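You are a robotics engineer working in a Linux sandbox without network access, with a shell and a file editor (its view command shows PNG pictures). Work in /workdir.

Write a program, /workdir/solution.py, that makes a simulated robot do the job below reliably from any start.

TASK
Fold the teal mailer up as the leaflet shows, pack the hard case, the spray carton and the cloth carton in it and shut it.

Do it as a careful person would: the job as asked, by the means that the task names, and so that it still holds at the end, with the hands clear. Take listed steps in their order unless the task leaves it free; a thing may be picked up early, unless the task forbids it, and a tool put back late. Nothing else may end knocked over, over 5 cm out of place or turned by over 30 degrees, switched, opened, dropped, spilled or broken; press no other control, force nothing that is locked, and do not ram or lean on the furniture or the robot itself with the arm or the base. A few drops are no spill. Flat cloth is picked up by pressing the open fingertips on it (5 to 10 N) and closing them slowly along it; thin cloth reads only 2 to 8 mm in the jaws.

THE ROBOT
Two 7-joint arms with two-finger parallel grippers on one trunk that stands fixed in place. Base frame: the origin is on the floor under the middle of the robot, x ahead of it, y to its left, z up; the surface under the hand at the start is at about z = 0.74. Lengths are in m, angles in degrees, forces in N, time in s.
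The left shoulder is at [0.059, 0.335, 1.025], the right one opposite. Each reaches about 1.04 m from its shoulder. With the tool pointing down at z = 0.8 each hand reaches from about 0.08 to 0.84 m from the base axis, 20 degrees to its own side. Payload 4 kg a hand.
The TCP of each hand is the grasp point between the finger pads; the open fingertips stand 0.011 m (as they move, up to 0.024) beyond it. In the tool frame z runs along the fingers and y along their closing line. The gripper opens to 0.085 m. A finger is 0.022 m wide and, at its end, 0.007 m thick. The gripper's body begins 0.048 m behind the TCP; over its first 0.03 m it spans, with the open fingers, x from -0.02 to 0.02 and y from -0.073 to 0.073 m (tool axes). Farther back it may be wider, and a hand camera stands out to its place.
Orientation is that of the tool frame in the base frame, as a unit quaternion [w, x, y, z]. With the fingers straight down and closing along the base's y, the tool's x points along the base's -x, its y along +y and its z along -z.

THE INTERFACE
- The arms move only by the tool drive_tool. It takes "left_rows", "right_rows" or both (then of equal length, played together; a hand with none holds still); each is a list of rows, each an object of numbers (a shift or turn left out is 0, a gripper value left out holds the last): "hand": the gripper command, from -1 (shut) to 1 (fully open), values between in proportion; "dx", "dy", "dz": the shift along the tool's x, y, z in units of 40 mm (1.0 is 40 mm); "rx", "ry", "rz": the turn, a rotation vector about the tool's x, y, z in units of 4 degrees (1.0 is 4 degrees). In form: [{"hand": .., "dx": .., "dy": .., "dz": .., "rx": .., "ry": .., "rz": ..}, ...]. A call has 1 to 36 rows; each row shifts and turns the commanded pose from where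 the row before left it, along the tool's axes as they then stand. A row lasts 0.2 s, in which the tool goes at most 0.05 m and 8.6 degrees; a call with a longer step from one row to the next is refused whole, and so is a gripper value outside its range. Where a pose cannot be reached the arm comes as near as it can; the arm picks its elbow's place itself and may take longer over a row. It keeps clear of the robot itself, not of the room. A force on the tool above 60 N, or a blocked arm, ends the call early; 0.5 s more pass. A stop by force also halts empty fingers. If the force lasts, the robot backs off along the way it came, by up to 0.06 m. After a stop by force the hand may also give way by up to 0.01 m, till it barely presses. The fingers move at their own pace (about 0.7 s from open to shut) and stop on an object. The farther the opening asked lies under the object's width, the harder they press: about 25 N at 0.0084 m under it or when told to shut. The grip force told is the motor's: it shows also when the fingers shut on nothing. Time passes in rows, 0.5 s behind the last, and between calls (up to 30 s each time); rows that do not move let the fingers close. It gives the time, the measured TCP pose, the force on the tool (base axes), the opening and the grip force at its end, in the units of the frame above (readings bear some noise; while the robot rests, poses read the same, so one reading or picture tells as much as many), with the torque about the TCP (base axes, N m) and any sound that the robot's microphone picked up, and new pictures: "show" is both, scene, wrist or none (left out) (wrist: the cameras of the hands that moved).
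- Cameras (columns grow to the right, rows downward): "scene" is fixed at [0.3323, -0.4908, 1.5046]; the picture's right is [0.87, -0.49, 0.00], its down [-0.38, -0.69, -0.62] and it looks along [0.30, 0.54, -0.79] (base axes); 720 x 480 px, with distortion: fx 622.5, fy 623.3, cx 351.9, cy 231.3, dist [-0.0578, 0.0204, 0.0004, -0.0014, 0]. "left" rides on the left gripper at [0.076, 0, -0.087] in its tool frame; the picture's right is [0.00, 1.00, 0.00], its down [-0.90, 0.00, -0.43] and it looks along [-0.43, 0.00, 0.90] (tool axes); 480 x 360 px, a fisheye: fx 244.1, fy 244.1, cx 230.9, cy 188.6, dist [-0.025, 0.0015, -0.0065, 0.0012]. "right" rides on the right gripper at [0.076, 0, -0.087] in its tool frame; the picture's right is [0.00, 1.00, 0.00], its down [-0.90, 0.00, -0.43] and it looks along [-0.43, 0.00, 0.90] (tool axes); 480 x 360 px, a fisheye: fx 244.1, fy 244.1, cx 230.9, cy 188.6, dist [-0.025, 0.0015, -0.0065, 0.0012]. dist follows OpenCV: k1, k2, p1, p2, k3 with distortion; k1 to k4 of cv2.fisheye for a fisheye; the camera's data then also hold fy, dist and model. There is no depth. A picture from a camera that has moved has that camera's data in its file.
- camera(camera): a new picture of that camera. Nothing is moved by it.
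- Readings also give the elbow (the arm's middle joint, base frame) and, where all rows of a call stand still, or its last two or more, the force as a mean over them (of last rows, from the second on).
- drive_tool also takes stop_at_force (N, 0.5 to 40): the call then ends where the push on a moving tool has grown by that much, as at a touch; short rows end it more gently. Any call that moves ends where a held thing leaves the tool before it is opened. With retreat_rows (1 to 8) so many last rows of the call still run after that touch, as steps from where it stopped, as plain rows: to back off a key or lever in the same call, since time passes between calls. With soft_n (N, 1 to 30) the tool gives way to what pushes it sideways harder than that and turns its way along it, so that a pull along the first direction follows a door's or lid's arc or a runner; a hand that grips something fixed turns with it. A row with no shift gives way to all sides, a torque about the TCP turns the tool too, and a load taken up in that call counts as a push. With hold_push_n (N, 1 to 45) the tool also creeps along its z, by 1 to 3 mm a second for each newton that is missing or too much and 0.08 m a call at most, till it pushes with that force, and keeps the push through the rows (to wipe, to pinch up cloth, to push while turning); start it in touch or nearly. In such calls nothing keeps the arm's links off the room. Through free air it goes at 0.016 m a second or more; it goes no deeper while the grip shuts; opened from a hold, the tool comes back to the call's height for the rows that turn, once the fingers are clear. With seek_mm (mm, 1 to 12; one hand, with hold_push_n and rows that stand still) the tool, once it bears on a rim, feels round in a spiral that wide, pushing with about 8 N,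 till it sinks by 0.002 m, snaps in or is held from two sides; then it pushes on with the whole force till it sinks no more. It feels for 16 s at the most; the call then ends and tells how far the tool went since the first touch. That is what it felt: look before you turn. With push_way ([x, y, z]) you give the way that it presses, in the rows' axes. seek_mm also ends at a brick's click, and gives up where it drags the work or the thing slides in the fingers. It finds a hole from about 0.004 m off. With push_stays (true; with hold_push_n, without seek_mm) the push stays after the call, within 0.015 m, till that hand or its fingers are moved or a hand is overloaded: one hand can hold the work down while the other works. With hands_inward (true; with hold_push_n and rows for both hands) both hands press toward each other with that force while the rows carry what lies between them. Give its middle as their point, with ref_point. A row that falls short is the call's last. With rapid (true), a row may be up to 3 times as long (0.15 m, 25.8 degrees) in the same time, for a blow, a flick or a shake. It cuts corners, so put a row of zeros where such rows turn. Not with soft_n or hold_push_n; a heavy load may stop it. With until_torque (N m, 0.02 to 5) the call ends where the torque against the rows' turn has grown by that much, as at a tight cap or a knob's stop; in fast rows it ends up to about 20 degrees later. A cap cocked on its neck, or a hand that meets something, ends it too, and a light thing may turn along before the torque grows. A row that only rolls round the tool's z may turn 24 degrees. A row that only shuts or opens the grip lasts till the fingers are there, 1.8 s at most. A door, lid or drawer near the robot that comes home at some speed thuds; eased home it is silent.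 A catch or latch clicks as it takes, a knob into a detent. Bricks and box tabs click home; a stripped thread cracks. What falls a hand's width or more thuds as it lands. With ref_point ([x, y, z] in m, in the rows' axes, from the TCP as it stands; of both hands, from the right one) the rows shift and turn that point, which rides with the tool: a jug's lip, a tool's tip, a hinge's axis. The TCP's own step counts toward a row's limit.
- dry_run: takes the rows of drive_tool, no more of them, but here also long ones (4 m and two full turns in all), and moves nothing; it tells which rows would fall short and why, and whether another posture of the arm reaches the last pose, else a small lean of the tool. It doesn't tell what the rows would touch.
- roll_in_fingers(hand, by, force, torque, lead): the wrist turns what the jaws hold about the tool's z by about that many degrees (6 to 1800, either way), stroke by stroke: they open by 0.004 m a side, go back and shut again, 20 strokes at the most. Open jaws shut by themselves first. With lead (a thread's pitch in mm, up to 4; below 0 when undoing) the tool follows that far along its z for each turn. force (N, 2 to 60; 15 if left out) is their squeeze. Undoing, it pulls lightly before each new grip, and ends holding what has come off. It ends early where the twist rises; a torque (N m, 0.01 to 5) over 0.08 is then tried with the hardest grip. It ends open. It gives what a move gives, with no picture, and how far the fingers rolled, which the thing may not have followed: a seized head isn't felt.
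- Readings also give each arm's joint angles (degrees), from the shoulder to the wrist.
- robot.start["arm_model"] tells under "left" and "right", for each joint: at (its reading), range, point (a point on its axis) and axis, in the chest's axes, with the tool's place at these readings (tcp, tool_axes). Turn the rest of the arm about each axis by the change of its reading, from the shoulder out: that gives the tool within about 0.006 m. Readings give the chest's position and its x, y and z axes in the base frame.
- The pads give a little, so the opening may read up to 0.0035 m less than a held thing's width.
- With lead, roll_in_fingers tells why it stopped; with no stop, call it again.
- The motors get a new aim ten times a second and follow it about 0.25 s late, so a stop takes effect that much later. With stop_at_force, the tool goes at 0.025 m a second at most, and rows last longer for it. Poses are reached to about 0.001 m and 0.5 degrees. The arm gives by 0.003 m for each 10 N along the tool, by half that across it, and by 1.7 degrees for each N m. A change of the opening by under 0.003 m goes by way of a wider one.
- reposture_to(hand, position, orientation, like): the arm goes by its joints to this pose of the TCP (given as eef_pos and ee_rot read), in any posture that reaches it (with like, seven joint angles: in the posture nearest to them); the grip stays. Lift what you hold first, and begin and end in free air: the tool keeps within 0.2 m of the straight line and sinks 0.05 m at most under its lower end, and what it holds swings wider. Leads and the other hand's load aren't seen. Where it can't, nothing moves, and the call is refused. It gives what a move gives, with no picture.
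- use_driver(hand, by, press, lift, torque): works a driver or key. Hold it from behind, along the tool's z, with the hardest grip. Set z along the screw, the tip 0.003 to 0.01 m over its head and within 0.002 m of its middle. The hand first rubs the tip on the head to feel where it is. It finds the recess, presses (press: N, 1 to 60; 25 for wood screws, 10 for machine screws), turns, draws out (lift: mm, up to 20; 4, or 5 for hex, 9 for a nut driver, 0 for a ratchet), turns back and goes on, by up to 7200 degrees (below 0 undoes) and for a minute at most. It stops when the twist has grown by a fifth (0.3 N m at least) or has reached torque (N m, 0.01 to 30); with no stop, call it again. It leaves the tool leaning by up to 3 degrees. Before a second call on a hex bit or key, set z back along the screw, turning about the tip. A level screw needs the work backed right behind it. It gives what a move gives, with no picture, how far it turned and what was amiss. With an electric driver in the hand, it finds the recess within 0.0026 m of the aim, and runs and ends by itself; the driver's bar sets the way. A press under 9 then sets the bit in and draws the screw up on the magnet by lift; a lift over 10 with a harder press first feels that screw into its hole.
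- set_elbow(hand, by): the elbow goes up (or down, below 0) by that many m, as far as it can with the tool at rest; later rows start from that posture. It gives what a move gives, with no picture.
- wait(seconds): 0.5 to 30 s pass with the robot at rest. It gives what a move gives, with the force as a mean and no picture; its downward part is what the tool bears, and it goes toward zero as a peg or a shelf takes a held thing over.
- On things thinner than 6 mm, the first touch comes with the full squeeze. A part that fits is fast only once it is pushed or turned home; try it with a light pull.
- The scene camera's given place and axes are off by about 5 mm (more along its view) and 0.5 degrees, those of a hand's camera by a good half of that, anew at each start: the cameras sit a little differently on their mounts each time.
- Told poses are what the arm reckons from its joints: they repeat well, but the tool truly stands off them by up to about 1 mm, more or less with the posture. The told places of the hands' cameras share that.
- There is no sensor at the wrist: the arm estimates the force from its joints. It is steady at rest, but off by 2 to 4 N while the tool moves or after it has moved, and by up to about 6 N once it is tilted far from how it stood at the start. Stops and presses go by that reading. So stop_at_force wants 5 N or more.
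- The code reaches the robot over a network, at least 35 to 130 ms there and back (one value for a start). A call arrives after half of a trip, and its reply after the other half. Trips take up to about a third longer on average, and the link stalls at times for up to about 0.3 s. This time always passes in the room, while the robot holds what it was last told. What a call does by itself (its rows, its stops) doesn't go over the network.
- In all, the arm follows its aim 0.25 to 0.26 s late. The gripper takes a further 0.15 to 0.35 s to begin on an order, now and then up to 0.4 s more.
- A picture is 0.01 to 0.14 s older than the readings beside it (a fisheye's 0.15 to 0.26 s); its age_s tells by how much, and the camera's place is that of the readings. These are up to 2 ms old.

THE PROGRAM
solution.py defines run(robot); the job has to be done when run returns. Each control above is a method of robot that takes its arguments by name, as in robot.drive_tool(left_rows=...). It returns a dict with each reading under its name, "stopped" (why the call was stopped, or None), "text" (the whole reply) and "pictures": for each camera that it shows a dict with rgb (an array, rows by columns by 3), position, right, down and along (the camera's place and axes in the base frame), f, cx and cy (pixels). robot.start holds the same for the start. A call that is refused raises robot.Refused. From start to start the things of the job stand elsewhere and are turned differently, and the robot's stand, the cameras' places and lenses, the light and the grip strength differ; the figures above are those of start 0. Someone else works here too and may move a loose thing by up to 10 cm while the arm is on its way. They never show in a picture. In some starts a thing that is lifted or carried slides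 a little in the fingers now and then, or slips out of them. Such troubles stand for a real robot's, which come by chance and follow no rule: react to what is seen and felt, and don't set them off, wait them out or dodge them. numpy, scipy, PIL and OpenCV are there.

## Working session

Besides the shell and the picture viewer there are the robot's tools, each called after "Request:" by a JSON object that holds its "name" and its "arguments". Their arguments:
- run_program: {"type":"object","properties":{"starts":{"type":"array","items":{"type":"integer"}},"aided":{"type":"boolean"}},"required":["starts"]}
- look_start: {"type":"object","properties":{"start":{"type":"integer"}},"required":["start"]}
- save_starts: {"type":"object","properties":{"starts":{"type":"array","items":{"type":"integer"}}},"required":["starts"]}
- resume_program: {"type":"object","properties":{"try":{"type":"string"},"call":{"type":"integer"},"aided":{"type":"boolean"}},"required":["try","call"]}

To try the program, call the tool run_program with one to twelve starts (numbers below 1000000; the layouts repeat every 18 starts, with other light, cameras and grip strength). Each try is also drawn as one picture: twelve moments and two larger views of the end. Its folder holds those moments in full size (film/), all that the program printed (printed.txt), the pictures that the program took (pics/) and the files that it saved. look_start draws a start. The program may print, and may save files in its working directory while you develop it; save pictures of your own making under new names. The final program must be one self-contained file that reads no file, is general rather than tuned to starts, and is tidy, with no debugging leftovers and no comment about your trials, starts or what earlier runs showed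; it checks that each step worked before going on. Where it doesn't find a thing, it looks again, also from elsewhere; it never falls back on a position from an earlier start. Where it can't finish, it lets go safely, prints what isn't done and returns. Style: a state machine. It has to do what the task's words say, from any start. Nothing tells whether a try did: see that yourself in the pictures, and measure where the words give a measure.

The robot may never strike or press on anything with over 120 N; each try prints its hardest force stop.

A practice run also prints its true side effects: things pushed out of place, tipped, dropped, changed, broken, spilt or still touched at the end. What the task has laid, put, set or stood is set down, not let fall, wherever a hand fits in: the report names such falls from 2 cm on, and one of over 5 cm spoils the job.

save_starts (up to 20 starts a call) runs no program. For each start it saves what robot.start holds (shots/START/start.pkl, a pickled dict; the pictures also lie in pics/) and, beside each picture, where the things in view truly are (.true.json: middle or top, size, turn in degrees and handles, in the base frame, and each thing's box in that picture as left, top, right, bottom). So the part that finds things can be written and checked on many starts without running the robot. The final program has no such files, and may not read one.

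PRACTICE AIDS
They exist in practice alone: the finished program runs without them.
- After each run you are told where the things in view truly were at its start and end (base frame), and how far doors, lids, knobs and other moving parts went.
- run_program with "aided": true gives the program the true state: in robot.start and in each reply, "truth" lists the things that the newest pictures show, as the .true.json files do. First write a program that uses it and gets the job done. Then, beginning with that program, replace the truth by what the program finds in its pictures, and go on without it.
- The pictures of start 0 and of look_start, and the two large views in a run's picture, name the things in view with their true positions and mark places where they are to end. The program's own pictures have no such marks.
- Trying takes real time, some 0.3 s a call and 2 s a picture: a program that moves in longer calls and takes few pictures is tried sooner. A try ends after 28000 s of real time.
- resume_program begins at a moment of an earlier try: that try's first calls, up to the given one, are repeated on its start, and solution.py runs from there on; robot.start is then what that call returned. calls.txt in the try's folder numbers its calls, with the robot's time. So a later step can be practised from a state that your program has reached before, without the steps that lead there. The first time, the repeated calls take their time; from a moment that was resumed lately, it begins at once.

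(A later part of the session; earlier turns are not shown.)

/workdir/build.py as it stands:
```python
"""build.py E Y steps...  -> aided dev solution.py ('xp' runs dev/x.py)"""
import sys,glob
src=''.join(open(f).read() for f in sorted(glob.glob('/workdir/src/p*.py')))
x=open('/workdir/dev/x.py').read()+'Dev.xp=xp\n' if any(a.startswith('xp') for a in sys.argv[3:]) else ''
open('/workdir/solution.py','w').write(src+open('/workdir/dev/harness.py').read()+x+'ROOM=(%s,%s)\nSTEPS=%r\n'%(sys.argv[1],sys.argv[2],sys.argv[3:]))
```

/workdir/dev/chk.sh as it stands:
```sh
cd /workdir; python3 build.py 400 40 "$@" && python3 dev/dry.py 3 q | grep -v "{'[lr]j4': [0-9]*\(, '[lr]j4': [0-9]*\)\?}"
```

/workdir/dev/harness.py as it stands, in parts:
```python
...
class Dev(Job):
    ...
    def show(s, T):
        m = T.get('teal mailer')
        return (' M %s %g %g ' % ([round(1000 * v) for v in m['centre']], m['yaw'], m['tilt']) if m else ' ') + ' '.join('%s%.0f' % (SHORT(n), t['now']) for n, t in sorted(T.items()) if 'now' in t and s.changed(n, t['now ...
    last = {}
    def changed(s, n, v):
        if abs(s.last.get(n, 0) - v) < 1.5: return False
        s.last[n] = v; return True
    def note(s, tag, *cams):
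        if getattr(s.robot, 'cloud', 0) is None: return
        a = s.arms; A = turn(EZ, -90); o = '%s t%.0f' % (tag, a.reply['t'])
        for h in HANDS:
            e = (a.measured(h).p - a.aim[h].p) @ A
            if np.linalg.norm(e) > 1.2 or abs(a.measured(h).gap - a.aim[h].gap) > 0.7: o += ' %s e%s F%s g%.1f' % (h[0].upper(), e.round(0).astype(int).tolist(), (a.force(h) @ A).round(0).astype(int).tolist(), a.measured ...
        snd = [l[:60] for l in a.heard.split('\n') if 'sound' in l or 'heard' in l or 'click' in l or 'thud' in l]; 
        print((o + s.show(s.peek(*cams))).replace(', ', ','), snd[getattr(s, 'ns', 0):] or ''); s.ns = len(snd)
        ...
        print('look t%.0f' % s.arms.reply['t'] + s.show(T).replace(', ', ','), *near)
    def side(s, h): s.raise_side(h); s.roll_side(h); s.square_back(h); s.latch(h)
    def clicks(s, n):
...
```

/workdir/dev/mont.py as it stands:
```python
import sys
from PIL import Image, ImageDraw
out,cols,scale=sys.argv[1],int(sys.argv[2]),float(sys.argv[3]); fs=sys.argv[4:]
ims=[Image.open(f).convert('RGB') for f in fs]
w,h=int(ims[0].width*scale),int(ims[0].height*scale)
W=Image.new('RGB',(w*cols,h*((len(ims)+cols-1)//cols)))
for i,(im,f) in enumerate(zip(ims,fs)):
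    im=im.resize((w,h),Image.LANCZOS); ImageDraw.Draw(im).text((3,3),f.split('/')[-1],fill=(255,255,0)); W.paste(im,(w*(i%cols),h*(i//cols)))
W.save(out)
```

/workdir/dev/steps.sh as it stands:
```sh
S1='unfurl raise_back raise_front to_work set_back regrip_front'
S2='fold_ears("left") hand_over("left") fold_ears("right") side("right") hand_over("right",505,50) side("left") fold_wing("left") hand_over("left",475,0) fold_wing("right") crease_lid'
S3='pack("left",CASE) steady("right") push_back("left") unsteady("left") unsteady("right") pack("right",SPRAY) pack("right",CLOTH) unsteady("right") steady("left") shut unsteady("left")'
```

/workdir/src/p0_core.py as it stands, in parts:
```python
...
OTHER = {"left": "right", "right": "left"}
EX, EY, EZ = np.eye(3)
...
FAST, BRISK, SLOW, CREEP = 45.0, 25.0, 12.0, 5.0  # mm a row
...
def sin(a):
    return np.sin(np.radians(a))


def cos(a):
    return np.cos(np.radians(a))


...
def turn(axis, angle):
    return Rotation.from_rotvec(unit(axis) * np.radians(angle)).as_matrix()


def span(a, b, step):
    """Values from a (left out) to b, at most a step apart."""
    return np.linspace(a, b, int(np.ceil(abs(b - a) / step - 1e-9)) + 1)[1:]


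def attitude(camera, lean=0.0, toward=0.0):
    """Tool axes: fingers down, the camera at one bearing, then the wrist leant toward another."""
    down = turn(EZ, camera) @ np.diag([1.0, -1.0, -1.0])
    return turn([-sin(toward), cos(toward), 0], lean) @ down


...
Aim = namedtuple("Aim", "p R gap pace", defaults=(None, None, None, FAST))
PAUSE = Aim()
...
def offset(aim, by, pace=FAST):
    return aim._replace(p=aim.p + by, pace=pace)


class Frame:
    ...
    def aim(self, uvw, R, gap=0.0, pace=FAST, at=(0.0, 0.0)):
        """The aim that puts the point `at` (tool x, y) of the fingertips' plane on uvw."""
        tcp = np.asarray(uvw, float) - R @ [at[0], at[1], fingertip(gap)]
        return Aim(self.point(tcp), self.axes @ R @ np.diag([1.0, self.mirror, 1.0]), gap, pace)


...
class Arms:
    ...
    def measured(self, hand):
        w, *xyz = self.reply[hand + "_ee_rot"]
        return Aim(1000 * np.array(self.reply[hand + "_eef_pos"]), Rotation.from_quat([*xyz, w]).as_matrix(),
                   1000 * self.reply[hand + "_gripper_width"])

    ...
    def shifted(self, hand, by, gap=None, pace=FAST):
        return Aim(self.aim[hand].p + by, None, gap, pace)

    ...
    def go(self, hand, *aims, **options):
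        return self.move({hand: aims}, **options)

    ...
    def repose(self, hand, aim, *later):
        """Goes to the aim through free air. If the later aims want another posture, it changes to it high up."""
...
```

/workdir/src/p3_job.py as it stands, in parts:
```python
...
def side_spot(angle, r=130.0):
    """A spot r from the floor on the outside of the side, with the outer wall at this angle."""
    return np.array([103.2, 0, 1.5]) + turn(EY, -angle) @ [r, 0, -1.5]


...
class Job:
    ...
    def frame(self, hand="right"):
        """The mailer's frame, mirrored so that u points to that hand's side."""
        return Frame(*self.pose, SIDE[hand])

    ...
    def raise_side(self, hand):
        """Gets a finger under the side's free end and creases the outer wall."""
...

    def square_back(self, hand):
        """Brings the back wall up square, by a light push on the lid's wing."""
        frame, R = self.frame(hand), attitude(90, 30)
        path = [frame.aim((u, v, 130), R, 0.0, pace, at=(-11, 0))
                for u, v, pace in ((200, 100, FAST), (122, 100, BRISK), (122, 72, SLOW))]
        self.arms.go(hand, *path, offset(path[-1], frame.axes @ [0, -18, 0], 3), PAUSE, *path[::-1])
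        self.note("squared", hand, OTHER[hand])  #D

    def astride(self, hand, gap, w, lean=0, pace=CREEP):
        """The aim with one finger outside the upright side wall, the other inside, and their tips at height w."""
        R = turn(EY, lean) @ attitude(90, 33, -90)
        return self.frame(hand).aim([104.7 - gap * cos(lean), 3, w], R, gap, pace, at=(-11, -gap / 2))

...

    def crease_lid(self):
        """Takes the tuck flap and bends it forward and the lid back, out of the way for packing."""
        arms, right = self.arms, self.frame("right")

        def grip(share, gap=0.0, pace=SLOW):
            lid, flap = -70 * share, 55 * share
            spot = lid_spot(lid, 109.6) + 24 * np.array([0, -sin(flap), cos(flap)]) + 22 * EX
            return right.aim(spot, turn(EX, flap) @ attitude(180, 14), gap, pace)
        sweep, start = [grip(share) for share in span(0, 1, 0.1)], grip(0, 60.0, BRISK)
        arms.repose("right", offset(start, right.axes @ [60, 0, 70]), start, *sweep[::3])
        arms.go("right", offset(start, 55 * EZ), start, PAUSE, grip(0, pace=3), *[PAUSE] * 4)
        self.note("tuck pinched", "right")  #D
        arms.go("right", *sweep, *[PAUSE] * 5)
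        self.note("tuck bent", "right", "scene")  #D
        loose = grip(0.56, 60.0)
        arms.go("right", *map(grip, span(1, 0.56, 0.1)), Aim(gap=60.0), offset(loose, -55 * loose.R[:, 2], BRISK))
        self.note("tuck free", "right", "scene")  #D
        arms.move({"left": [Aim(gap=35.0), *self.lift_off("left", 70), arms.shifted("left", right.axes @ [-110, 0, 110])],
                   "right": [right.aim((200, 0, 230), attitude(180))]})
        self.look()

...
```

View /workdir/pics/a.png

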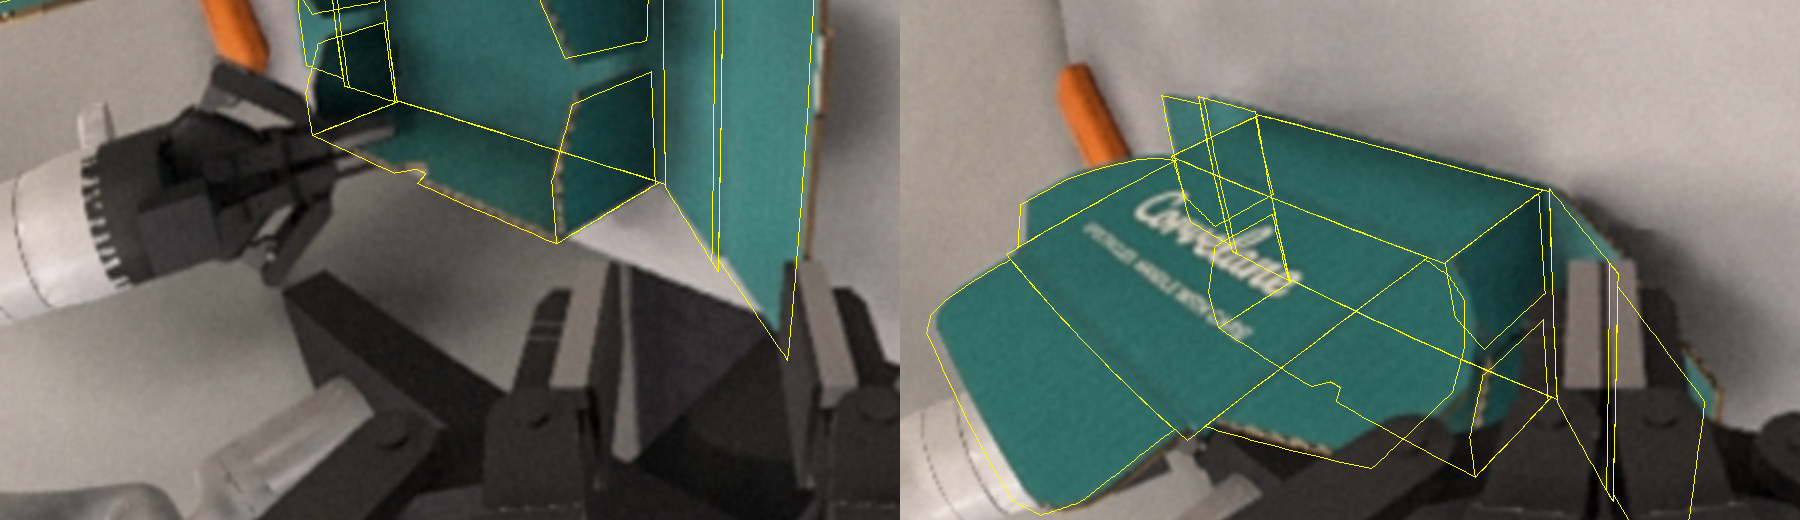

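```bash
cd /workdir && sed -i 's/frame.axes @ \[0, -18, 0\], 3)/frame.axes @ [0, -16.5, 0], 3)/' src/p3_job.py && cat > dev/x.py <<'EOF'
def xp(j):
    arms=j.arms; hand='right'; frame=j.frame(hand); astride=partial(j.astride,hand)
    def n(t): j.note(t+' ff%.0f g%.1f'%(arms.reply['right_finger_force'],arms.measured(hand).gap),hand,'left')
    R = turn(EY, 20) @ attitude(90, 33, -90)
    def at_rim(angle, off=0.0): return frame.aim(side_spot(angle) + R @ [0, off, 16], R, 60.0, BRISK, at=(0, -43))
    def over(angle):
        spot = [103.2 - 52 * sin(angle), 0, 64.5 + 52 * cos(angle) + 1.5 * sin(angle)]
        return frame.aim(spot, R, 60.0, SLOW, at=(-11, -30 - 9 * cos(angle)))
    roll = [at_rim(33, 5), *map(at_rim, span(33, 80, 7))]
    arms.repose(hand, offset(roll[0], 50 * EZ), *roll, over(90), astride(10,10))
    arms.go(hand,*roll); n('up')
    arms.go(hand,*map(over,(0,12,24,36,48,60))); n('o60')
    arms.go(hand,over(75)); n('o75')
    arms.go(hand,over(90)); n('o90')
    arms.go(hand,astride(52,55,15)); n('a52')
    arms.go(hand,astride(46,42,8)); n('a46')
    arms.go(hand,astride(38,36,4)); n('a38')
    arms.go(hand,astride(32,22),astride(32,12)); n('a32')
    arms.go(hand,astride(22,12),astride(16,12),*[astride(11,12)._replace(gap=g) for g in np.arange(13,5,-1.)],PAUSE); n('sq')
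    arms.go(hand, Aim(gap=32.0), j.astride(hand,32,36,pace=SLOW), j.astride(hand,32,74,pace=BRISK), j.frame(hand).aim((190, -40, 130), attitude(90, 10, -90), 32.0)); n('free')
EOF
python3 - <<'EOF'
p='dev/harness.py'; s=open(p).read()
s=s.replace("            if np.linalg.norm(e) > 1.2 or abs(a.measured(h).gap - a.aim[h].gap) > 0.7:","            if a.aim[h].gap == 0 and 2 < a.measured(h).gap < 4 and np.linalg.norm(e[:2]) < 3: continue\n            if np.linalg.norm(e) > 1.2 or abs(a.measured(h).gap - a.aim[h].gap) > 0.7:")
s=s.replace("if m else ' ') +","if m and any([s.changed('m%d' % i, v) for i, v in enumerate([*(1000 * np.array(m['centre'])), 2 * m['yaw'], m['tilt']])]) else ' ') +")
open(p,'w').write(s)
EOF
python3 build.py 400 40 look 'holding("left",5)' 'square_back("right")' xp
```

```text
(no output)
```

Request:
{"name": "resume_program", "arguments": {"try": "039_start6", "call": 121, "aided": true}}

```text
start 6: the program ran to its end; ended at 324 s after 38 calls; force stops 0; side effects: mo box front is still touched; picture: runs/043_start6/film.png
truly, at the start (base frame, m): teal mailer middle [0.55, -0.012, 0.741], turned -74.0 degrees; hard case middle [0.498, 0.383, 0.757], turned 43.0 degrees; teal mailer inside top [0.554, -0.01, 0.743], turned -74.0 degrees; spray carton middle [0.504, -0.275, 0.751], turned 76.0 degrees; cloth carton middle [0.727, -0.183, 0.749], turned -158.0 degrees; teal mailer left inner wall middle [0.492, 0.184, 0.741], turned to 0.0 degrees (shut 90.0, open 0.0); teal mailer left wall top middle [0.502, 0.151, 0.741], turned to 0.0 degrees (shut 90.0, open 0.0); teal mailer left back ear middle [0.598, 0.133, 0.741], turned to 0.0 degrees (shut 90.0, open 0.0); teal mailer left outer wall middle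 [0.512, 0.118, 0.741], turned to -0.0 degrees (shut 90.0, open 0.0); teal mailer left lid wing middle [0.685, 0.148, 0.741], turned to 0.0 degrees (shut 90.0, open 0.0); teal mailer right front ear middle [0.502, -0.156, 0.741], turned to -0.0 degrees (shut 90.0, open 0.0); teal mailer right wall top middle [0.598, -0.175, 0.741], turned to 0.0 degrees (shut 90.0, open 0.0); teal mailer right outer wall middle [0.588, -0.141, 0.741], turned to -0.0 degrees (shut 90.0, open 0.0); teal mailer right inner wall middle [0.608, -0.207, 0.741], turned to 0.0 degrees (shut 90.0, open 0.0); teal mailer front wall middle [0.466, -0.036, 0.741], turned to 0.0 degrees (shut 90.0, open 0.0); teal mailer left front ear middle [0.431, 0.084, 0.741], turned to -0.0 degrees (shut 90.0, open 0.0)
truly, at the end (base frame, m): teal mailer middle [0.506, 0.013, 0.741], turned -90.0 degrees; hard case middle [0.498, 0.383, 0.757], turned 43.0 degrees; teal mailer inside top [0.51, 0.013, 0.743], turned -90.0 degrees; spray carton middle [0.469, -0.4, 0.751], turned 0.0 degrees; cloth carton middle [0.727, -0.183, 0.749], turned -158.0 degrees; teal mailer left front ear middle [0.475, 0.113, 0.772], turned to 89.7 degrees (shut 90.0, open 0.0); teal mailer front wall middle [0.449, 0.013, 0.773], turned to 89.4 degrees (shut 90.0, open 0.0); teal mailer left back ear middle [0.537, 0.112, 0.771], turned to 92.1 degrees (shut 90.0, open 0.0); teal mailer left outer wall middle [0.506, 0.148, 0.742], turned to 0.3 degrees (shut 90.0, open 0.0); teal mailer right lid wing middle [0.56, -0.103, 0.86], turned to 0.0 degrees (shut 90.0, open 0.0); teal mailer back wall middle [0.562, 0.013, 0.773], turned to 91.1 degrees (shut 90.0, open 0.0); teal mailer right wall top middle [0.506, -0.088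, 0.805], turned to 80.5 degrees (shut 90.0, open 0.0); teal mailer left wall top middle [0.506, 0.182, 0.742], turned to 1.0 degrees (shut 90.0, open 0.0); teal mailer left lid wing middle [0.56, 0.128, 0.86], turned to 0.0 degrees (shut 90.0, open 0.0); teal mailer lid middle [0.56, 0.013, 0.859], turned to 0.4 degrees (shut 90.0, open 0.0); teal mailer right front ear middle [0.474, -0.088, 0.772], turned to 89.5 degrees (shut 90.0, open 0.0)
truly, parts that move: teal mailer left inner wall turns from 90 (shut) to 0 (open) degrees: 0 at the start, -0.3 to 0.3 on the way, 0.2 at the end; teal mailer left wall top turns from 90 (shut) to 0 (open) degrees: 0 at the start, -0.4 to 1.2 on the way, 1 at the end; teal mailer left back ear turns from 90 (shut) to 0 (open) degrees: 0 at the start, -43.8 to 156 on the way, 92.1 at the end; teal mailer left outer wall turns from 90 (shut) to 0 (open) degrees: -0 at the start, -0 to 0.4 on the way, 0.3 at the end; teal mailer left lid wing turns from 90 (shut) to 0 (open) degrees: 0 at the start, 0 to 0 on the way, 0 at the end; teal mailer right front ear turns from 90 (shut) to 0 (open) degrees: -0 at the start, -1.1 to 153.4 on the way, 89.5 at the end; teal mailer right wall top turns from 90 (shut) to 0 (open) degrees: 0 at the start, 0 to 98.9 on the way, 80.5 at the end; teal mailer right outer wall turns from 90 (shut) to 0 (open) degrees: -0 at the start, -0 to 90.4 on the way, 90 at the end
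look t287 M [506,12,742] -90 0 BW87 FW89 LBE92 LFE90
squared t292 BW91 
up ff0 g59.6 t303 RBE89 RFE91 RIW4 ROW77 RWT4 
o60 ff0 g60.1 t305 RIW13 ROW90 RWT48 
o75 ff0 g59.6 t306 RWT64 
o90 ff0 g60.1 t308 RIW10 RWT79 
a52 ff0 g52.1 t309 RWT94 
a46 ff1 g46.4 t311 RIW20 RWT98 
a38 ff3 g36.3 t313 R e[1,0,0] F[-1,2,0] g36.3 RIW34 
a32 ff1 g35.3 t315 R e[0,-1,0] F[-2,2,2] g35.3 RIW58 
sq ff12 g9.2 t319 R e[0,0,2] F[-2,0,4] g9.2 RIW109 RWT71 
free ff0 g31.5 t323 RFE90 RWT80 ['heard: click, click']
```

```bash
cd /workdir
python3 - <<'EOF'
p='src/p3_job.py'; s=open(p).read()
a=s.index('    def square_back('); b=s.index('    def crease_lid(')
s=s[:a]+'''    def square_back(self, hand, angle):
        """Brings the back wall up to this angle, by a light push on the lid's wing."""
        frame, R = self.frame(hand), attitude(90, 30)
        path = [frame.aim((u, v, 130), R, 0.0, pace, at=(-11, 0)) for u, v, pace in
                ((200, 100, FAST), (122, 100, BRISK), (122, 72, SLOW), (122, 58 + 128 * cos(angle), 3))]
        self.arms.go(hand, *path, PAUSE, *path[-2::-1])
        self.note("squared", hand, OTHER[hand])  #D

    def astride(self, hand, gap, w, lean=0, pace=CREEP):
        """The aim with one finger outside the upright side wall, the other inside, and their tips at height w."""
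        R = turn(EY, lean) @ attitude(90, 33, -90)
        return self.frame(hand).aim([104.7 - gap * cos(lean), 3, w], R, gap, pace, at=(-11, -gap / 2))

    def roll_side(self, hand):
        """Aims that stand the side up and roll its inner wall over the ears."""
        frame, R = self.frame(hand), turn(EY, 20) @ attitude(90, 33, -90)

        def at_rim(angle, off=0.0):
            return frame.aim(side_spot(angle) + R @ [0, off, 16], R, 60.0, BRISK, at=(0, -43))

        def over(angle):
            spot = [103.2 - 52 * sin(angle), 0, 64.5 + 52 * cos(angle) + 1.5 * sin(angle)]
            return frame.aim(spot, R, 60.0, SLOW, at=(-11, -30 - 9 * cos(angle)))
        return [at_rim(33, 5), *map(at_rim, span(33, 80, 7)), *map(over, [0, *span(0, 90, 12)])]

    def cradle_side(self, hand):
        """Aims that stand a side up again that has been rolled and has sprung open."""
        def under(angle):
            R, gap = turn(EY, 74 - 0.6 * angle) @ attitude(90, 33, -90), np.interp(angle, [60, 90], [85, 60])
            return self.frame(hand).aim(side_spot(angle, 46), R, gap, SLOW, at=(-11, gap / 2))
        return [under(angle) for angle in span(30, 90, 10)]

    def latch(self, hand, up):
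        """After the aims `up`, creases the wall's top with the palm and squeezes till the tabs drop in their slots."""
        arms, frame, astride = self.arms, self.frame(hand), partial(self.astride, hand)
        down = [astride(52, 55, 15), astride(46, 42, 8), astride(40, 36, 4), astride(40, 10), astride(40, -3, pace=3)]
        away = [Aim(gap=32.0), astride(32, 36, pace=SLOW), astride(32, 74, pace=BRISK),
                frame.aim((190, -40, 130), attitude(90, 10, -90), 32.0)]
        arms.repose(hand, offset(up[0], -60 * up[0].R[:, 2]), *up, *down, *away, offset(away[-1], 140 * EZ))
        arms.go(hand, *up)
        self.note("up", hand, OTHER[hand])  #D
        arms.go(hand, *down, *[PAUSE] * 8)
        self.note("pressed", hand)  #D
        clicks = arms.heard.count("click")
        for _ in range(3):
            arms.go(hand, astride(30, 13), astride(20, 13), astride(10, 13)._replace(gap=5.0), *[PAUSE] * 3,
                    *[Aim(gap=gap) for gap in span(5, 13, 1)], PAUSE)
            self.note("squeezed", hand)  #D
            if arms.heard.count("click") > clicks:
                break
        arms.go(hand, *away)
        self.note("side done", hand)  #D

'''+s[b:]
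open(p,'w').write(s)
p='dev/harness.py'; s=open(p).read()
s=s.replace("s.raise_side(h); s.roll_side(h); s.square_back(h); s.latch(h)","s.raise_side(h); s.square_back(h, 89.5); s.latch(h, s.roll_side(h))\n    def again(s, h): s.square_back(h, 91); s.latch(h, s.cradle_side(h))")
open(p,'w').write(s)
EOF
. dev/steps.sh; sh dev/chk.sh $S1 $S2 | grep -v "'hh': \(1[5-9]\|2.\)}\|^repose" | sed -n '/E 400/,/^t/p'
python3 build.py 400 40 look 'holding("left",5)' 'again("right")' 'clicks(2)' 'hand_over("right",505,50)' 'side("left")' 'clicks(4)' 'fold_wing("left")' 'hand_over("left",475,0)' 'fold_wing("right")' crease_lid
```

```text
== E 400 0
t 439
```

Request:
{"name": "resume_program", "arguments": {"try": "039_start6", "call": 141, "aided": true}}

```text
start 6: the program ran to its end; ended at 372 s after 22 calls; force stops 0; side effects: mo box front is still touched; picture: runs/044_start6/film.png
truly, at the start (base frame, m): teal mailer middle [0.55, -0.012, 0.741], turned -74.0 degrees; hard case middle [0.498, 0.383, 0.757], turned 43.0 degrees; teal mailer inside top [0.554, -0.01, 0.743], turned -74.0 degrees; spray carton middle [0.504, -0.275, 0.751], turned 76.0 degrees; cloth carton middle [0.727, -0.183, 0.749], turned -158.0 degrees; teal mailer left inner wall middle [0.492, 0.184, 0.741], turned to 0.0 degrees (shut 90.0, open 0.0); teal mailer left wall top middle [0.502, 0.151, 0.741], turned to 0.0 degrees (shut 90.0, open 0.0); teal mailer left back ear middle [0.598, 0.133, 0.741], turned to 0.0 degrees (shut 90.0, open 0.0); teal mailer left outer wall middle [0.512, 0.118, 0.741], turned to -0.0 degrees (shut 90.0, open 0.0); teal mailer left lid wing middle [0.685, 0.148, 0.741], turned to 0.0 degrees (shut 90.0, open 0.0); teal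 mailer right front ear middle [0.502, -0.156, 0.741], turned to -0.0 degrees (shut 90.0, open 0.0); teal mailer right wall top middle [0.598, -0.175, 0.741], turned to 0.0 degrees (shut 90.0, open 0.0); teal mailer right outer wall middle [0.588, -0.141, 0.741], turned to -0.0 degrees (shut 90.0, open 0.0); teal mailer right inner wall middle [0.608, -0.207, 0.741], turned to 0.0 degrees (shut 90.0, open 0.0); teal mailer front wall middle [0.466, -0.036, 0.741], turned to 0.0 degrees (shut 90.0, open 0.0); teal mailer left front ear middle [0.431, 0.084, 0.741], turned to -0.0 degrees (shut 90.0, open 0.0)
truly, at the end (base frame, m): teal mailer middle [0.507, 0.014, 0.743], turned -90.0 degrees; hard case middle [0.498, 0.383, 0.757], turned 43.0 degrees; teal mailer inside top [0.511, 0.014, 0.744], turned -90.0 degrees; spray carton middle [0.469, -0.4, 0.751], turned 0.0 degrees; cloth carton middle [0.727, -0.183, 0.749], turned -158.0 degrees; teal mailer left front ear middle [0.475, 0.114, 0.772], turned to 89.7 degrees (shut 90.0, open 0.0); teal mailer front wall middle [0.45, 0.014, 0.774], turned to 89.1 degrees (shut 90.0, open 0.0); teal mailer left back ear middle [0.538, 0.114, 0.772], turned to 92.0 degrees (shut 90.0, open 0.0); teal mailer left outer wall middle [0.506, 0.149, 0.742], turned to 0.9 degrees (shut 90.0, open 0.0); teal mailer right wall top middle [0.508, -0.128, 0.798], turned to 34.4 degrees (shut 90.0, open 0.0); teal mailer right inner wall middle [0.508, -0.099, 0.812], turned to 71.6 degrees (shut 90.0, open 0.0); teal mailer right lid wing middle [0.562, -0.099, 0.863], turned to 7.6 degrees (shut 90.0, open 0.0); teal mailer back wall middle [0.564, 0.015, 0.774], turned to 89.6 degrees (shut 90.0, open 0.0); teal mailer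 left wall top middle [0.506, 0.184, 0.742], turned to 0.9 degrees (shut 90.0, open 0.0); teal mailer left lid wing middle [0.564, 0.131, 0.86], turned to 0.0 degrees (shut 90.0, open 0.0); teal mailer lid middle [0.564, 0.016, 0.861], turned to 0.1 degrees (shut 90.0, open 0.0)
truly, parts that move: teal mailer left inner wall turns from 90 (shut) to 0 (open) degrees: 0 at the start, 0 to 0.2 on the way, 0.2 at the end; teal mailer left wall top turns from 90 (shut) to 0 (open) degrees: 0 at the start, 0 to 1 on the way, 0.9 at the end; teal mailer left back ear turns from 90 (shut) to 0 (open) degrees: 0 at the start, 0 to 92.1 on the way, 92 at the end; teal mailer left outer wall turns from 90 (shut) to 0 (open) degrees: -0 at the start, -0 to 0.9 on the way, 0.9 at the end; teal mailer left lid wing turns from 90 (shut) to 0 (open) degrees: 0 at the start, 0 to 0 on the way, 0 at the end; teal mailer right front ear turns from 90 (shut) to 0 (open) degrees: -0 at the start, -0 to 91.9 on the way, 89.7 at the end; teal mailer right wall top turns from 90 (shut) to 0 (open) degrees: 0 at the start, 0 to 57.1 on the way, 34.4 at the end; teal mailer right outer wall turns from 90 (shut) to 0 (open) degrees: -0 at the start, -0 to 90.4 on the way, 90.2 at the end
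look t320 M [507,15,742] -90 0 BW81 FW89 LBE92 LFE90 RIW70 RLW8 RWT34
squared t325 R e[1,-1,0] F[-2,1,0] g0.0 BW90 
repose right 261 True latch
up t346 RFE90 ROW89 
pressed t352 R e[3,0,12] F[6,-3,26] g42.4 RFE92 RIW97 RWT55 
squeezed t358 R e[0,1,0] F[-3,2,0] g11.1 RFE90 RIW121 
squeezed t363 RIW118 RWT57 
squeezed t368 R e[0,0,0] F[-4,1,0] g13.7  
side done t371 RIW72 RWT34 
SETBACK clicks(2) no click
setback t371
```

```bash
cd /workdir && python3 - <<'EOF'
p='src/p3_job.py'; s=open(p).read()
a=s.index('    def latch('); b=s.index('    def crease_lid(')
s=s[:a]+'''    def latch(self, hand, up):
        """After the aims `up`, squeezes the side and eases it till its tabs drop in their slots."""
        arms, frame, astride = self.arms, self.frame(hand), partial(self.astride, hand)
        down = [astride(52, 55, 15), astride(46, 42, 8), astride(38, 36, 4), astride(32, 22), astride(32, 12)]
        home = astride(10.5, 12)
        away = [Aim(gap=32.0), astride(32, 36, pace=SLOW), astride(32, 74, pace=BRISK),
                frame.aim((190, -40, 130), attitude(90, 10, -90), 32.0)]
        arms.repose(hand, offset(up[0], -60 * up[0].R[:, 2]), *up, *down, *away, offset(away[-1], 140 * EZ))
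        arms.go(hand, *up)
        self.note("up", hand, OTHER[hand])  #D
        arms.go(hand, *down, *[PAUSE] * 8)
        self.note("down", hand)  #D
        clicks = arms.heard.count("click")
        arms.go(hand, astride(22, 12), astride(16, 12), home._replace(gap=5.0), PAUSE,
                *[Aim(gap=gap) for gap in span(5, 13, 1)], PAUSE)
        for gap in (9.8, 9.2, 10.4, 8.6):
            self.note("squeezed", hand)  #D
            if arms.heard.count("click") > clicks:
                break
            # The tabs hover: with the wall over the slots, the palm drives them in.
            arms.go(hand, Aim(gap=gap), PAUSE, arms.shifted(hand, -20 * EZ, pace=3), *[PAUSE] * 8)
            self.note("pecked", hand)  #D
            arms.go(hand, home._replace(gap=gap), Aim(gap=14.0))
        arms.go(hand, *away)
        self.note("side done", hand)  #D

'''+s[b:]
open(p,'w').write(s)
EOF
python3 build.py 400 40 look 'holding("left",5)' 'again("right")' 'clicks(2)' 'hand_over("right",505,50)' 'side("left")' 'clicks(4)' 'fold_wing("left")' 'hand_over("left",475,0)' 'fold_wing("right")' crease_lid
```

```text
(no output)
```

Request:
{"name": "resume_program", "arguments": {"try": "039_start6", "call": 141, "aided": true}}

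```text
start 6: the program ran to its end; ended at 559 s after 104 calls; force stops 0; side effects: none; picture: runs/045_start6/film.png
truly, at the start (base frame, m): teal mailer middle [0.55, -0.012, 0.741], turned -74.0 degrees; hard case middle [0.498, 0.383, 0.757], turned 43.0 degrees; teal mailer inside top [0.554, -0.01, 0.743], turned -74.0 degrees; spray carton middle [0.504, -0.275, 0.751], turned 76.0 degrees; cloth carton middle [0.727, -0.183, 0.749], turned -158.0 degrees; teal mailer left inner wall middle [0.492, 0.184, 0.741], turned to 0.0 degrees (shut 90.0, open 0.0); teal mailer left wall top middle [0.502, 0.151, 0.741], turned to 0.0 degrees (shut 90.0, open 0.0); teal mailer left back ear middle [0.598, 0.133, 0.741], turned to 0.0 degrees (shut 90.0, open 0.0); teal mailer left outer wall middle [0.512, 0.118, 0.741], turned to -0.0 degrees (shut 90.0, open 0.0); teal mailer left lid wing middle [0.685, 0.148, 0.741], turned to 0.0 degrees (shut 90.0, open 0.0); teal mailer right front ear middle [0.502, -0.156, 0.741], turned to -0.0 degrees (shut 90.0, open 0.0); teal mailer right wall top middle [0.598, -0.175, 0.741], turned to 0.0 degrees (shut 90.0, open 0.0); teal mailer right outer wall middle [0.588, -0.141, 0.741], turned to -0.0 degrees (shut 90.0, open 0.0); teal mailer right inner wall middle [0.608, -0.207, 0.741], turned to 0.0 degrees (shut 90.0, open 0.0); teal mailer front wall middle [0.466, -0.036, 0.741], turned to 0.0 degrees (shut 90.0, open 0.0); teal mailer left front ear middle [0.431, 0.084, 0.741], turned to -0.0 degrees (shut 90.0, open 0.0)
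truly, at the end (base frame, m): teal mailer middle [0.477, -0.015, 0.741], turned -90.0 degrees; hard case middle [0.498, 0.383, 0.757], turned 43.0 degrees; teal mailer inside top [0.481, -0.015, 0.743], turned -90.0 degrees; spray carton middle [0.469, -0.4, 0.751], turned 0.0 degrees; cloth carton middle [0.727, -0.183, 0.749], turned -158.0 degrees; teal mailer left wall top middle [0.477, 0.085, 0.805], turned to 81.4 degrees (shut 90.0, open 0.0); teal mailer left front ear middle [0.446, 0.085, 0.772], turned to 89.5 degrees (shut 90.0, open 0.0); teal mailer left outer wall middle [0.477, 0.088, 0.773], turned to 89.6 degrees (shut 90.0, open 0.0); teal mailer left inner wall middle [0.477, 0.081, 0.775], turned to 97.9 degrees (shut 90.0, open 0.0); teal mailer left lid wing middle [0.553, 0.073, 0.863], turned to 99.6 degrees (shut 90.0, open 0.0); teal mailer left back ear middle [0.512, 0.085, 0.774], turned to 89.6 degrees (shut 90.0, open 0.0); teal mailer right lid wing middle [0.552, -0.104, 0.863], turned to 99.1 degrees (shut 90.0, open 0.0); teal mailer right wall top middle [0.477, -0.115, 0.805], turned to 82.9 degrees (shut 90.0, open 0.0); teal mailer front wall middle [0.42, -0.015, 0.773], turned to 89.0 degrees (shut 90.0, open 0.0); teal mailer lid middle [0.571, -0.015, 0.849], turned to -28.7 degrees (shut 90.0, open 0.0); teal mailer tuck flap middle [0.589, -0.016, 0.919], turned to 62.7 degrees (shut 90.0, open 0.0)
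truly, parts that move: teal mailer left inner wall turns from 90 (shut) to 0 (open) degrees: 0 at the start, 0 to 98.5 on the way, 97.9 at the end; teal mailer left wall top turns from 90 (shut) to 0 (open) degrees: 0 at the start, 0 to 99.2 on the way, 81.4 at the end; teal mailer left back ear turns from 90 (shut) to 0 (open) degrees: 0 at the start, 0 to 92.1 on the way, 89.6 at the end; teal mailer left outer wall turns from 90 (shut) to 0 (open) degrees: -0 at the start, -1.8 to 90.4 on the way, 89.6 at the end; teal mailer left lid wing turns from 90 (shut) to 0 (open) degrees: 0 at the start, 0 to 168.1 on the way, 99.6 at the end; teal mailer right front ear turns from 90 (shut) to 0 (open) degrees: -0 at the start, -0 to 90.1 on the way, 89.5 at the end; teal mailer right wall top turns from 90 (shut) to 0 (open) degrees: 0 at the start, 0 to 86.2 on the way, 82.9 at the end; teal mailer right outer wall turns from 90 (shut) to 0 (open) degrees: -0 at the start, -0 to 90.4 on the way, 89.6 at the end
look t320 M [507,15,742] -90 0 BW81 FW89 LBE92 LFE90 RIW70 RLW8 RWT34
squared t325 R e[1,-1,0] F[-2,1,0] g0.0 BW90 
repose right 261 True latch
up t346 M [507,15,742] -89 0 RFE90 ROW89 
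down t351 R e[2,0,1] F[1,2,5] g32.3 M [507,15,741] -90 0 RIW105 RWT52 
squeezed t355 RIW118 RWT57 
pecked t360 R e[0,1,14] F[4,-4,30] g10.7 M [507,16,742] -89 0 RIW109 RWT70 
squeezed t362 M [507,14,742] -90 0 RIW116 RWT58 
pecked t368 R e[0,1,13] F[1,-3,27] g10.7 M [508,15,742] -89 0 RIW94 RWT86 ['heard: click, click']
squeezed t370 R e[1,0,-1] F[-3,1,-1] g13.7 RWT84 
side done t373 R e[0,0,-1] F[-1,1,0] g31.5  
look t394 M [506,-64,741] -90 0 
side raised t417 RIW96 
squared t422  
repose left 253 True latch
up t437 LIW12 LOW90 LWT78 
down t442 L e[0,0,1] F[-1,-1,3] g31.9 LIW58 LWT99 RBE90 
squeezed t446 LBE90 LIW98 LWT81 ['heard: click, click']
side done t450  
repose left 119 True fold_flap
flap held t479 M [508,-66,742] -90 0 LLW168 L-3 
flap free t483 LLW100 
look t500 M [477,-16,741] -90 0 L-1
flap held t528 M [479,-15,741] -90 0 L-3 RLW166 
flap free t532 L-1 RLW99 
tuck pinched t546  
tuck bent t551 R e[-1,4,13] F[-1,2,17] g4.0 BW83 L-56 TF116 
tuck free t555 M [477,-16,741] -90 0 L-29 TF63 
look t559 RWT83
```

```bash
cd /workdir
tail -2 runs/045_start6/calls.txt; . dev/steps.sh; sh dev/chk.sh $S1 $S2 $S3| grep -v "'hh': \(1[5-9]\|2.\)}" | sed -n '/E 400/,/^t/p'; python3 build.py 400 40 look 'pack("left",CASE)' 'steady("right")' 'push_back("left")' 'unsteady("left")' 'unsteady("right")' 'pack("right",SPRAY)' 'pack("right",CLOTH)' 'unsteady("right")' 'steady("left")' shut 'unsteady("left")' look; python3 dev/mont.py pics/m.png 3 1.0 $(ls runs/045_start6/pics/*.png | tail -3)
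```

```text
244 559.3 s camera
245 559.4 s camera
== E 400 0
repose right 102 True set_back
repose right 63 True fold_flap
repose right 81 True latch
repose right 102 True hand_over
repose left 252 True latch
repose left 104 True fold_flap
repose left 82 True pick
t 575
```

View /workdir/pics/m.png

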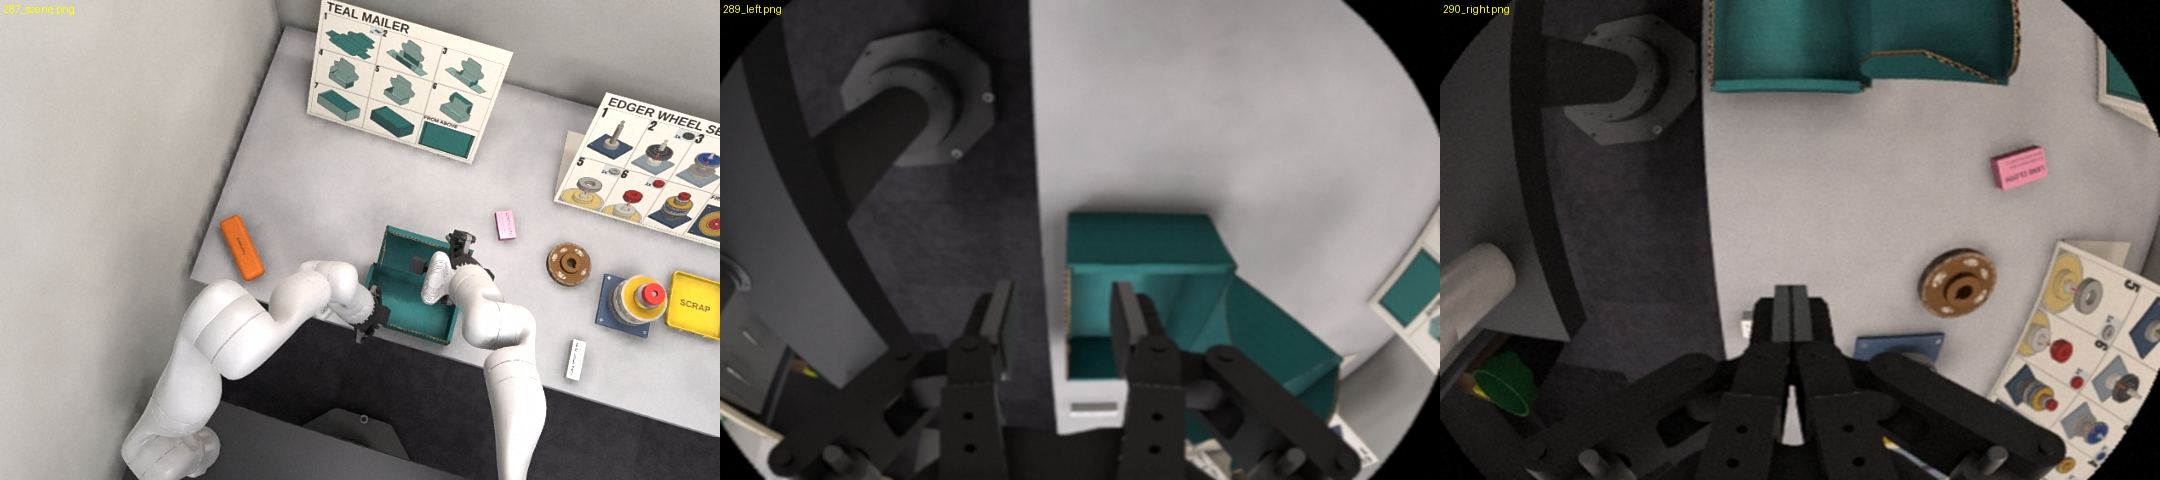

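Request:
{"name": "resume_program", "arguments": {"try": "045_start6", "call": 245, "aided": true}}

```text
start 6: the program ran to its end; ended at 637 s after 41 calls; force stops 0; side effects: mo box lid is still touched; picture: runs/046_start6/film.png
truly, at the start (base frame, m): teal mailer middle [0.55, -0.012, 0.741], turned -74.0 degrees; hard case middle [0.498, 0.383, 0.757], turned 43.0 degrees; teal mailer inside top [0.554, -0.01, 0.743], turned -74.0 degrees; spray carton middle [0.504, -0.275, 0.751], turned 76.0 degrees; cloth carton middle [0.727, -0.183, 0.749], turned -158.0 degrees; teal mailer left inner wall middle [0.492, 0.184, 0.741], turned to 0.0 degrees (shut 90.0, open 0.0); teal mailer left wall top middle [0.502, 0.151, 0.741], turned to 0.0 degrees (shut 90.0, open 0.0); teal mailer left back ear middle [0.598, 0.133, 0.741], turned to 0.0 degrees (shut 90.0, open 0.0); teal mailer left outer wall middle [0.512, 0.118, 0.741], turned to -0.0 degrees (shut 90.0, open 0.0); teal mailer left lid wing middle [0.685, 0.148, 0.741], turned to 0.0 degrees (shut 90.0, open 0.0); teal mailer right front ear middle [0.502, -0.156, 0.741], turned to -0.0 degrees (shut 90.0, open 0.0); teal mailer right wall top middle [0.598, -0.175, 0.741], turned to 0.0 degrees (shut 90.0, open 0.0); teal mailer right outer wall middle [0.588, -0.141, 0.741], turned to -0.0 degrees (shut 90.0, open 0.0); teal mailer right inner wall middle [0.608, -0.207, 0.741], turned to 0.0 degrees (shut 90.0, open 0.0); teal mailer front wall middle [0.466, -0.036, 0.741], turned to 0.0 degrees (shut 90.0, open 0.0); teal mailer left front ear middle [0.431, 0.084, 0.741], turned to -0.0 degrees (shut 90.0, open 0.0)
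truly, at the end (base frame, m): teal mailer middle [0.627, -0.126, 0.791], turned -75.0 degrees; hard case middle [0.656, -0.103, 0.773], turned 105.0 degrees; spray carton middle [0.645, -0.167, 0.806], turned -75.0 degrees; cloth carton middle [0.754, -0.183, 0.749], turned -162.0 degrees; teal mailer right wall top middle [0.708, -0.208, 0.821], turned to 79.5 degrees (shut 90.0, open 0.0); teal mailer right inner wall middle [0.681, -0.211, 0.806], turned to 99.7 degrees (shut 90.0, open 0.0); teal mailer right outer wall middle [0.682, -0.218, 0.806], turned to 89.6 degrees (shut 90.0, open 0.0); teal mailer right lid wing middle [0.79, -0.18, 0.782], turned to 80.2 degrees (shut 90.0, open 0.0); teal mailer back wall middle [0.681, -0.111, 0.752], turned to 83.0 degrees (shut 90.0, open 0.0); teal mailer right front ear middle [0.666, -0.219, 0.837], turned to 89.6 degrees (shut 90.0, open 0.0); teal mailer lid middle [0.762, -0.089, 0.759], turned to -25.5 degrees (shut 90.0, open 0.0); teal mailer front wall middle [0.626, -0.126, 0.858], turned to 83.1 degrees (shut 90.0, open 0.0); teal mailer tuck flap middle [0.834, -0.069, 0.775], turned to 49.6 degrees (shut 90.0, open 0.0); teal mailer left lid wing middle [0.741, -0.003, 0.782], turned to 100.1 degrees (shut 90.0, open 0.0); worn wheel middle [0.678, -0.345, 0.754], turned -50.0 degrees; teal mailer left wall top middle [0.654, -0.014, 0.821], turned to 81.5 degrees (shut 90.0, open 0.0)
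truly, parts that move: teal mailer left inner wall turns from 90 (shut) to 0 (open) degrees: 0 at the start, 0 to 98.5 on the way, 97.9 at the end; teal mailer left wall top turns from 90 (shut) to 0 (open) degrees: 0 at the start, 0 to 99.2 on the way, 81.5 at the end; teal mailer left back ear turns from 90 (shut) to 0 (open) degrees: 0 at the start, 0 to 92.1 on the way, 89.8 at the end; teal mailer left outer wall turns from 90 (shut) to 0 (open) degrees: -0 at the start, -1.8 to 90.4 on the way, 89.6 at the end; teal mailer left lid wing turns from 90 (shut) to 0 (open) degrees: 0 at the start, 0 to 168.1 on the way, 100.1 at the end; teal mailer right front ear turns from 90 (shut) to 0 (open) degrees: -0 at the start, -0 to 90.1 on the way, 89.6 at the end; teal mailer right wall top turns from 90 (shut) to 0 (open) degrees: 0 at the start, 0 to 86.2 on the way, 79.5 at the end; teal mailer right outer wall turns from 90 (shut) to 0 (open) degrees: -0 at the start, -0 to 90.4 on the way, 89.6 at the end
look t559 M [477,-15,741] -90 0 FW89 LBE90 LFE90 LIW98 LLW100 LOW90 LWT81 L-29 RLW99 RWT83 TF63
repose left 86 True pick
gripped hard case t569 L e[1,0,0] F[0,1,-1] g52.1  
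lowered hard case t577 L e[0,1,-1] F[0,-1,-2] g52.1 M [477,-24,741] -92 0 BW84 RIW96 ROW90 
look t580  ha[-10, 4, 20]2/0
pushed t605 R e[0,0,5] F[-1,-1,12] g0.0 RBE90 
look t607  ha[-11, 30, 20]0/0
gripped spray carton t619 R e[1,0,0] F[0,1,1] g27.9  
lowered spray carton t626 R e[1,0,0] F[-1,2,2] g27.9  
look t629 M [481,-24,741] -91 0 FW84 RFE89 ha[-11, 29, 20]0/0 sp[40, -24, 14]0/0
gripped cloth carton t636 R e[-4,6,12] F[-3,6,13] g59.6  
SETBACK pack("right",CLOTH) stopped in row 2 (right hand): the held thing left the tool; the commanded pose is now the measured one
setback t637 M [627,-126,791] -75 62 L-26 RIW100 RLW80 RWT80 TF50
```

```bash
cd /workdir && ls runs/046_start6/pics/*.png; tail -22 runs/046_start6/calls.txt | tr '\n' ';'; python3 dev/mont.py pics/m.png 4 0.95 $(ls runs/046_start6/pics/*.png | tail -9 | sed -n '1p;2p;4p;5p;6p;7p;8p;9p')
```

```text
runs/046_start6/pics/291_right.png
runs/046_start6/pics/292_left.png
runs/046_start6/pics/293_right.png
runs/046_start6/pics/301_left.png
runs/046_start6/pics/303_left.png
runs/046_start6/pics/304_right.png
runs/046_start6/pics/314_left.png
runs/046_start6/pics/316_left.png
runs/046_start6/pics/317_right.png
runs/046_start6/pics/326_right.png
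runs/046_start6/pics/328_left.png
runs/046_start6/pics/329_right.png
runs/046_start6/pics/334_scene.png
265 601.3 s drive_tool;266 605.0 s drive_tool;267 605.1 s camera;268 606.8 s drive_tool;269 606.9 s camera;270 607.0 s camera;271 610.7 s drive_tool;272 612.7 s drive_tool;273 615.7 s drive_tool;274 619.2 s drive_tool;275 620.2 s drive_tool;276 621.4 s drive_tool;277 626.4 s drive_tool;278 626.5 s camera;279 628.6 s drive_tool;280 628.7 s camera;281 628.8 s camera;282 631.6 s drive_tool;283 635.1 s drive_tool;284 635.9 s drive_tool;285 637.3 s drive_tool;286 637.4 s camera;
```

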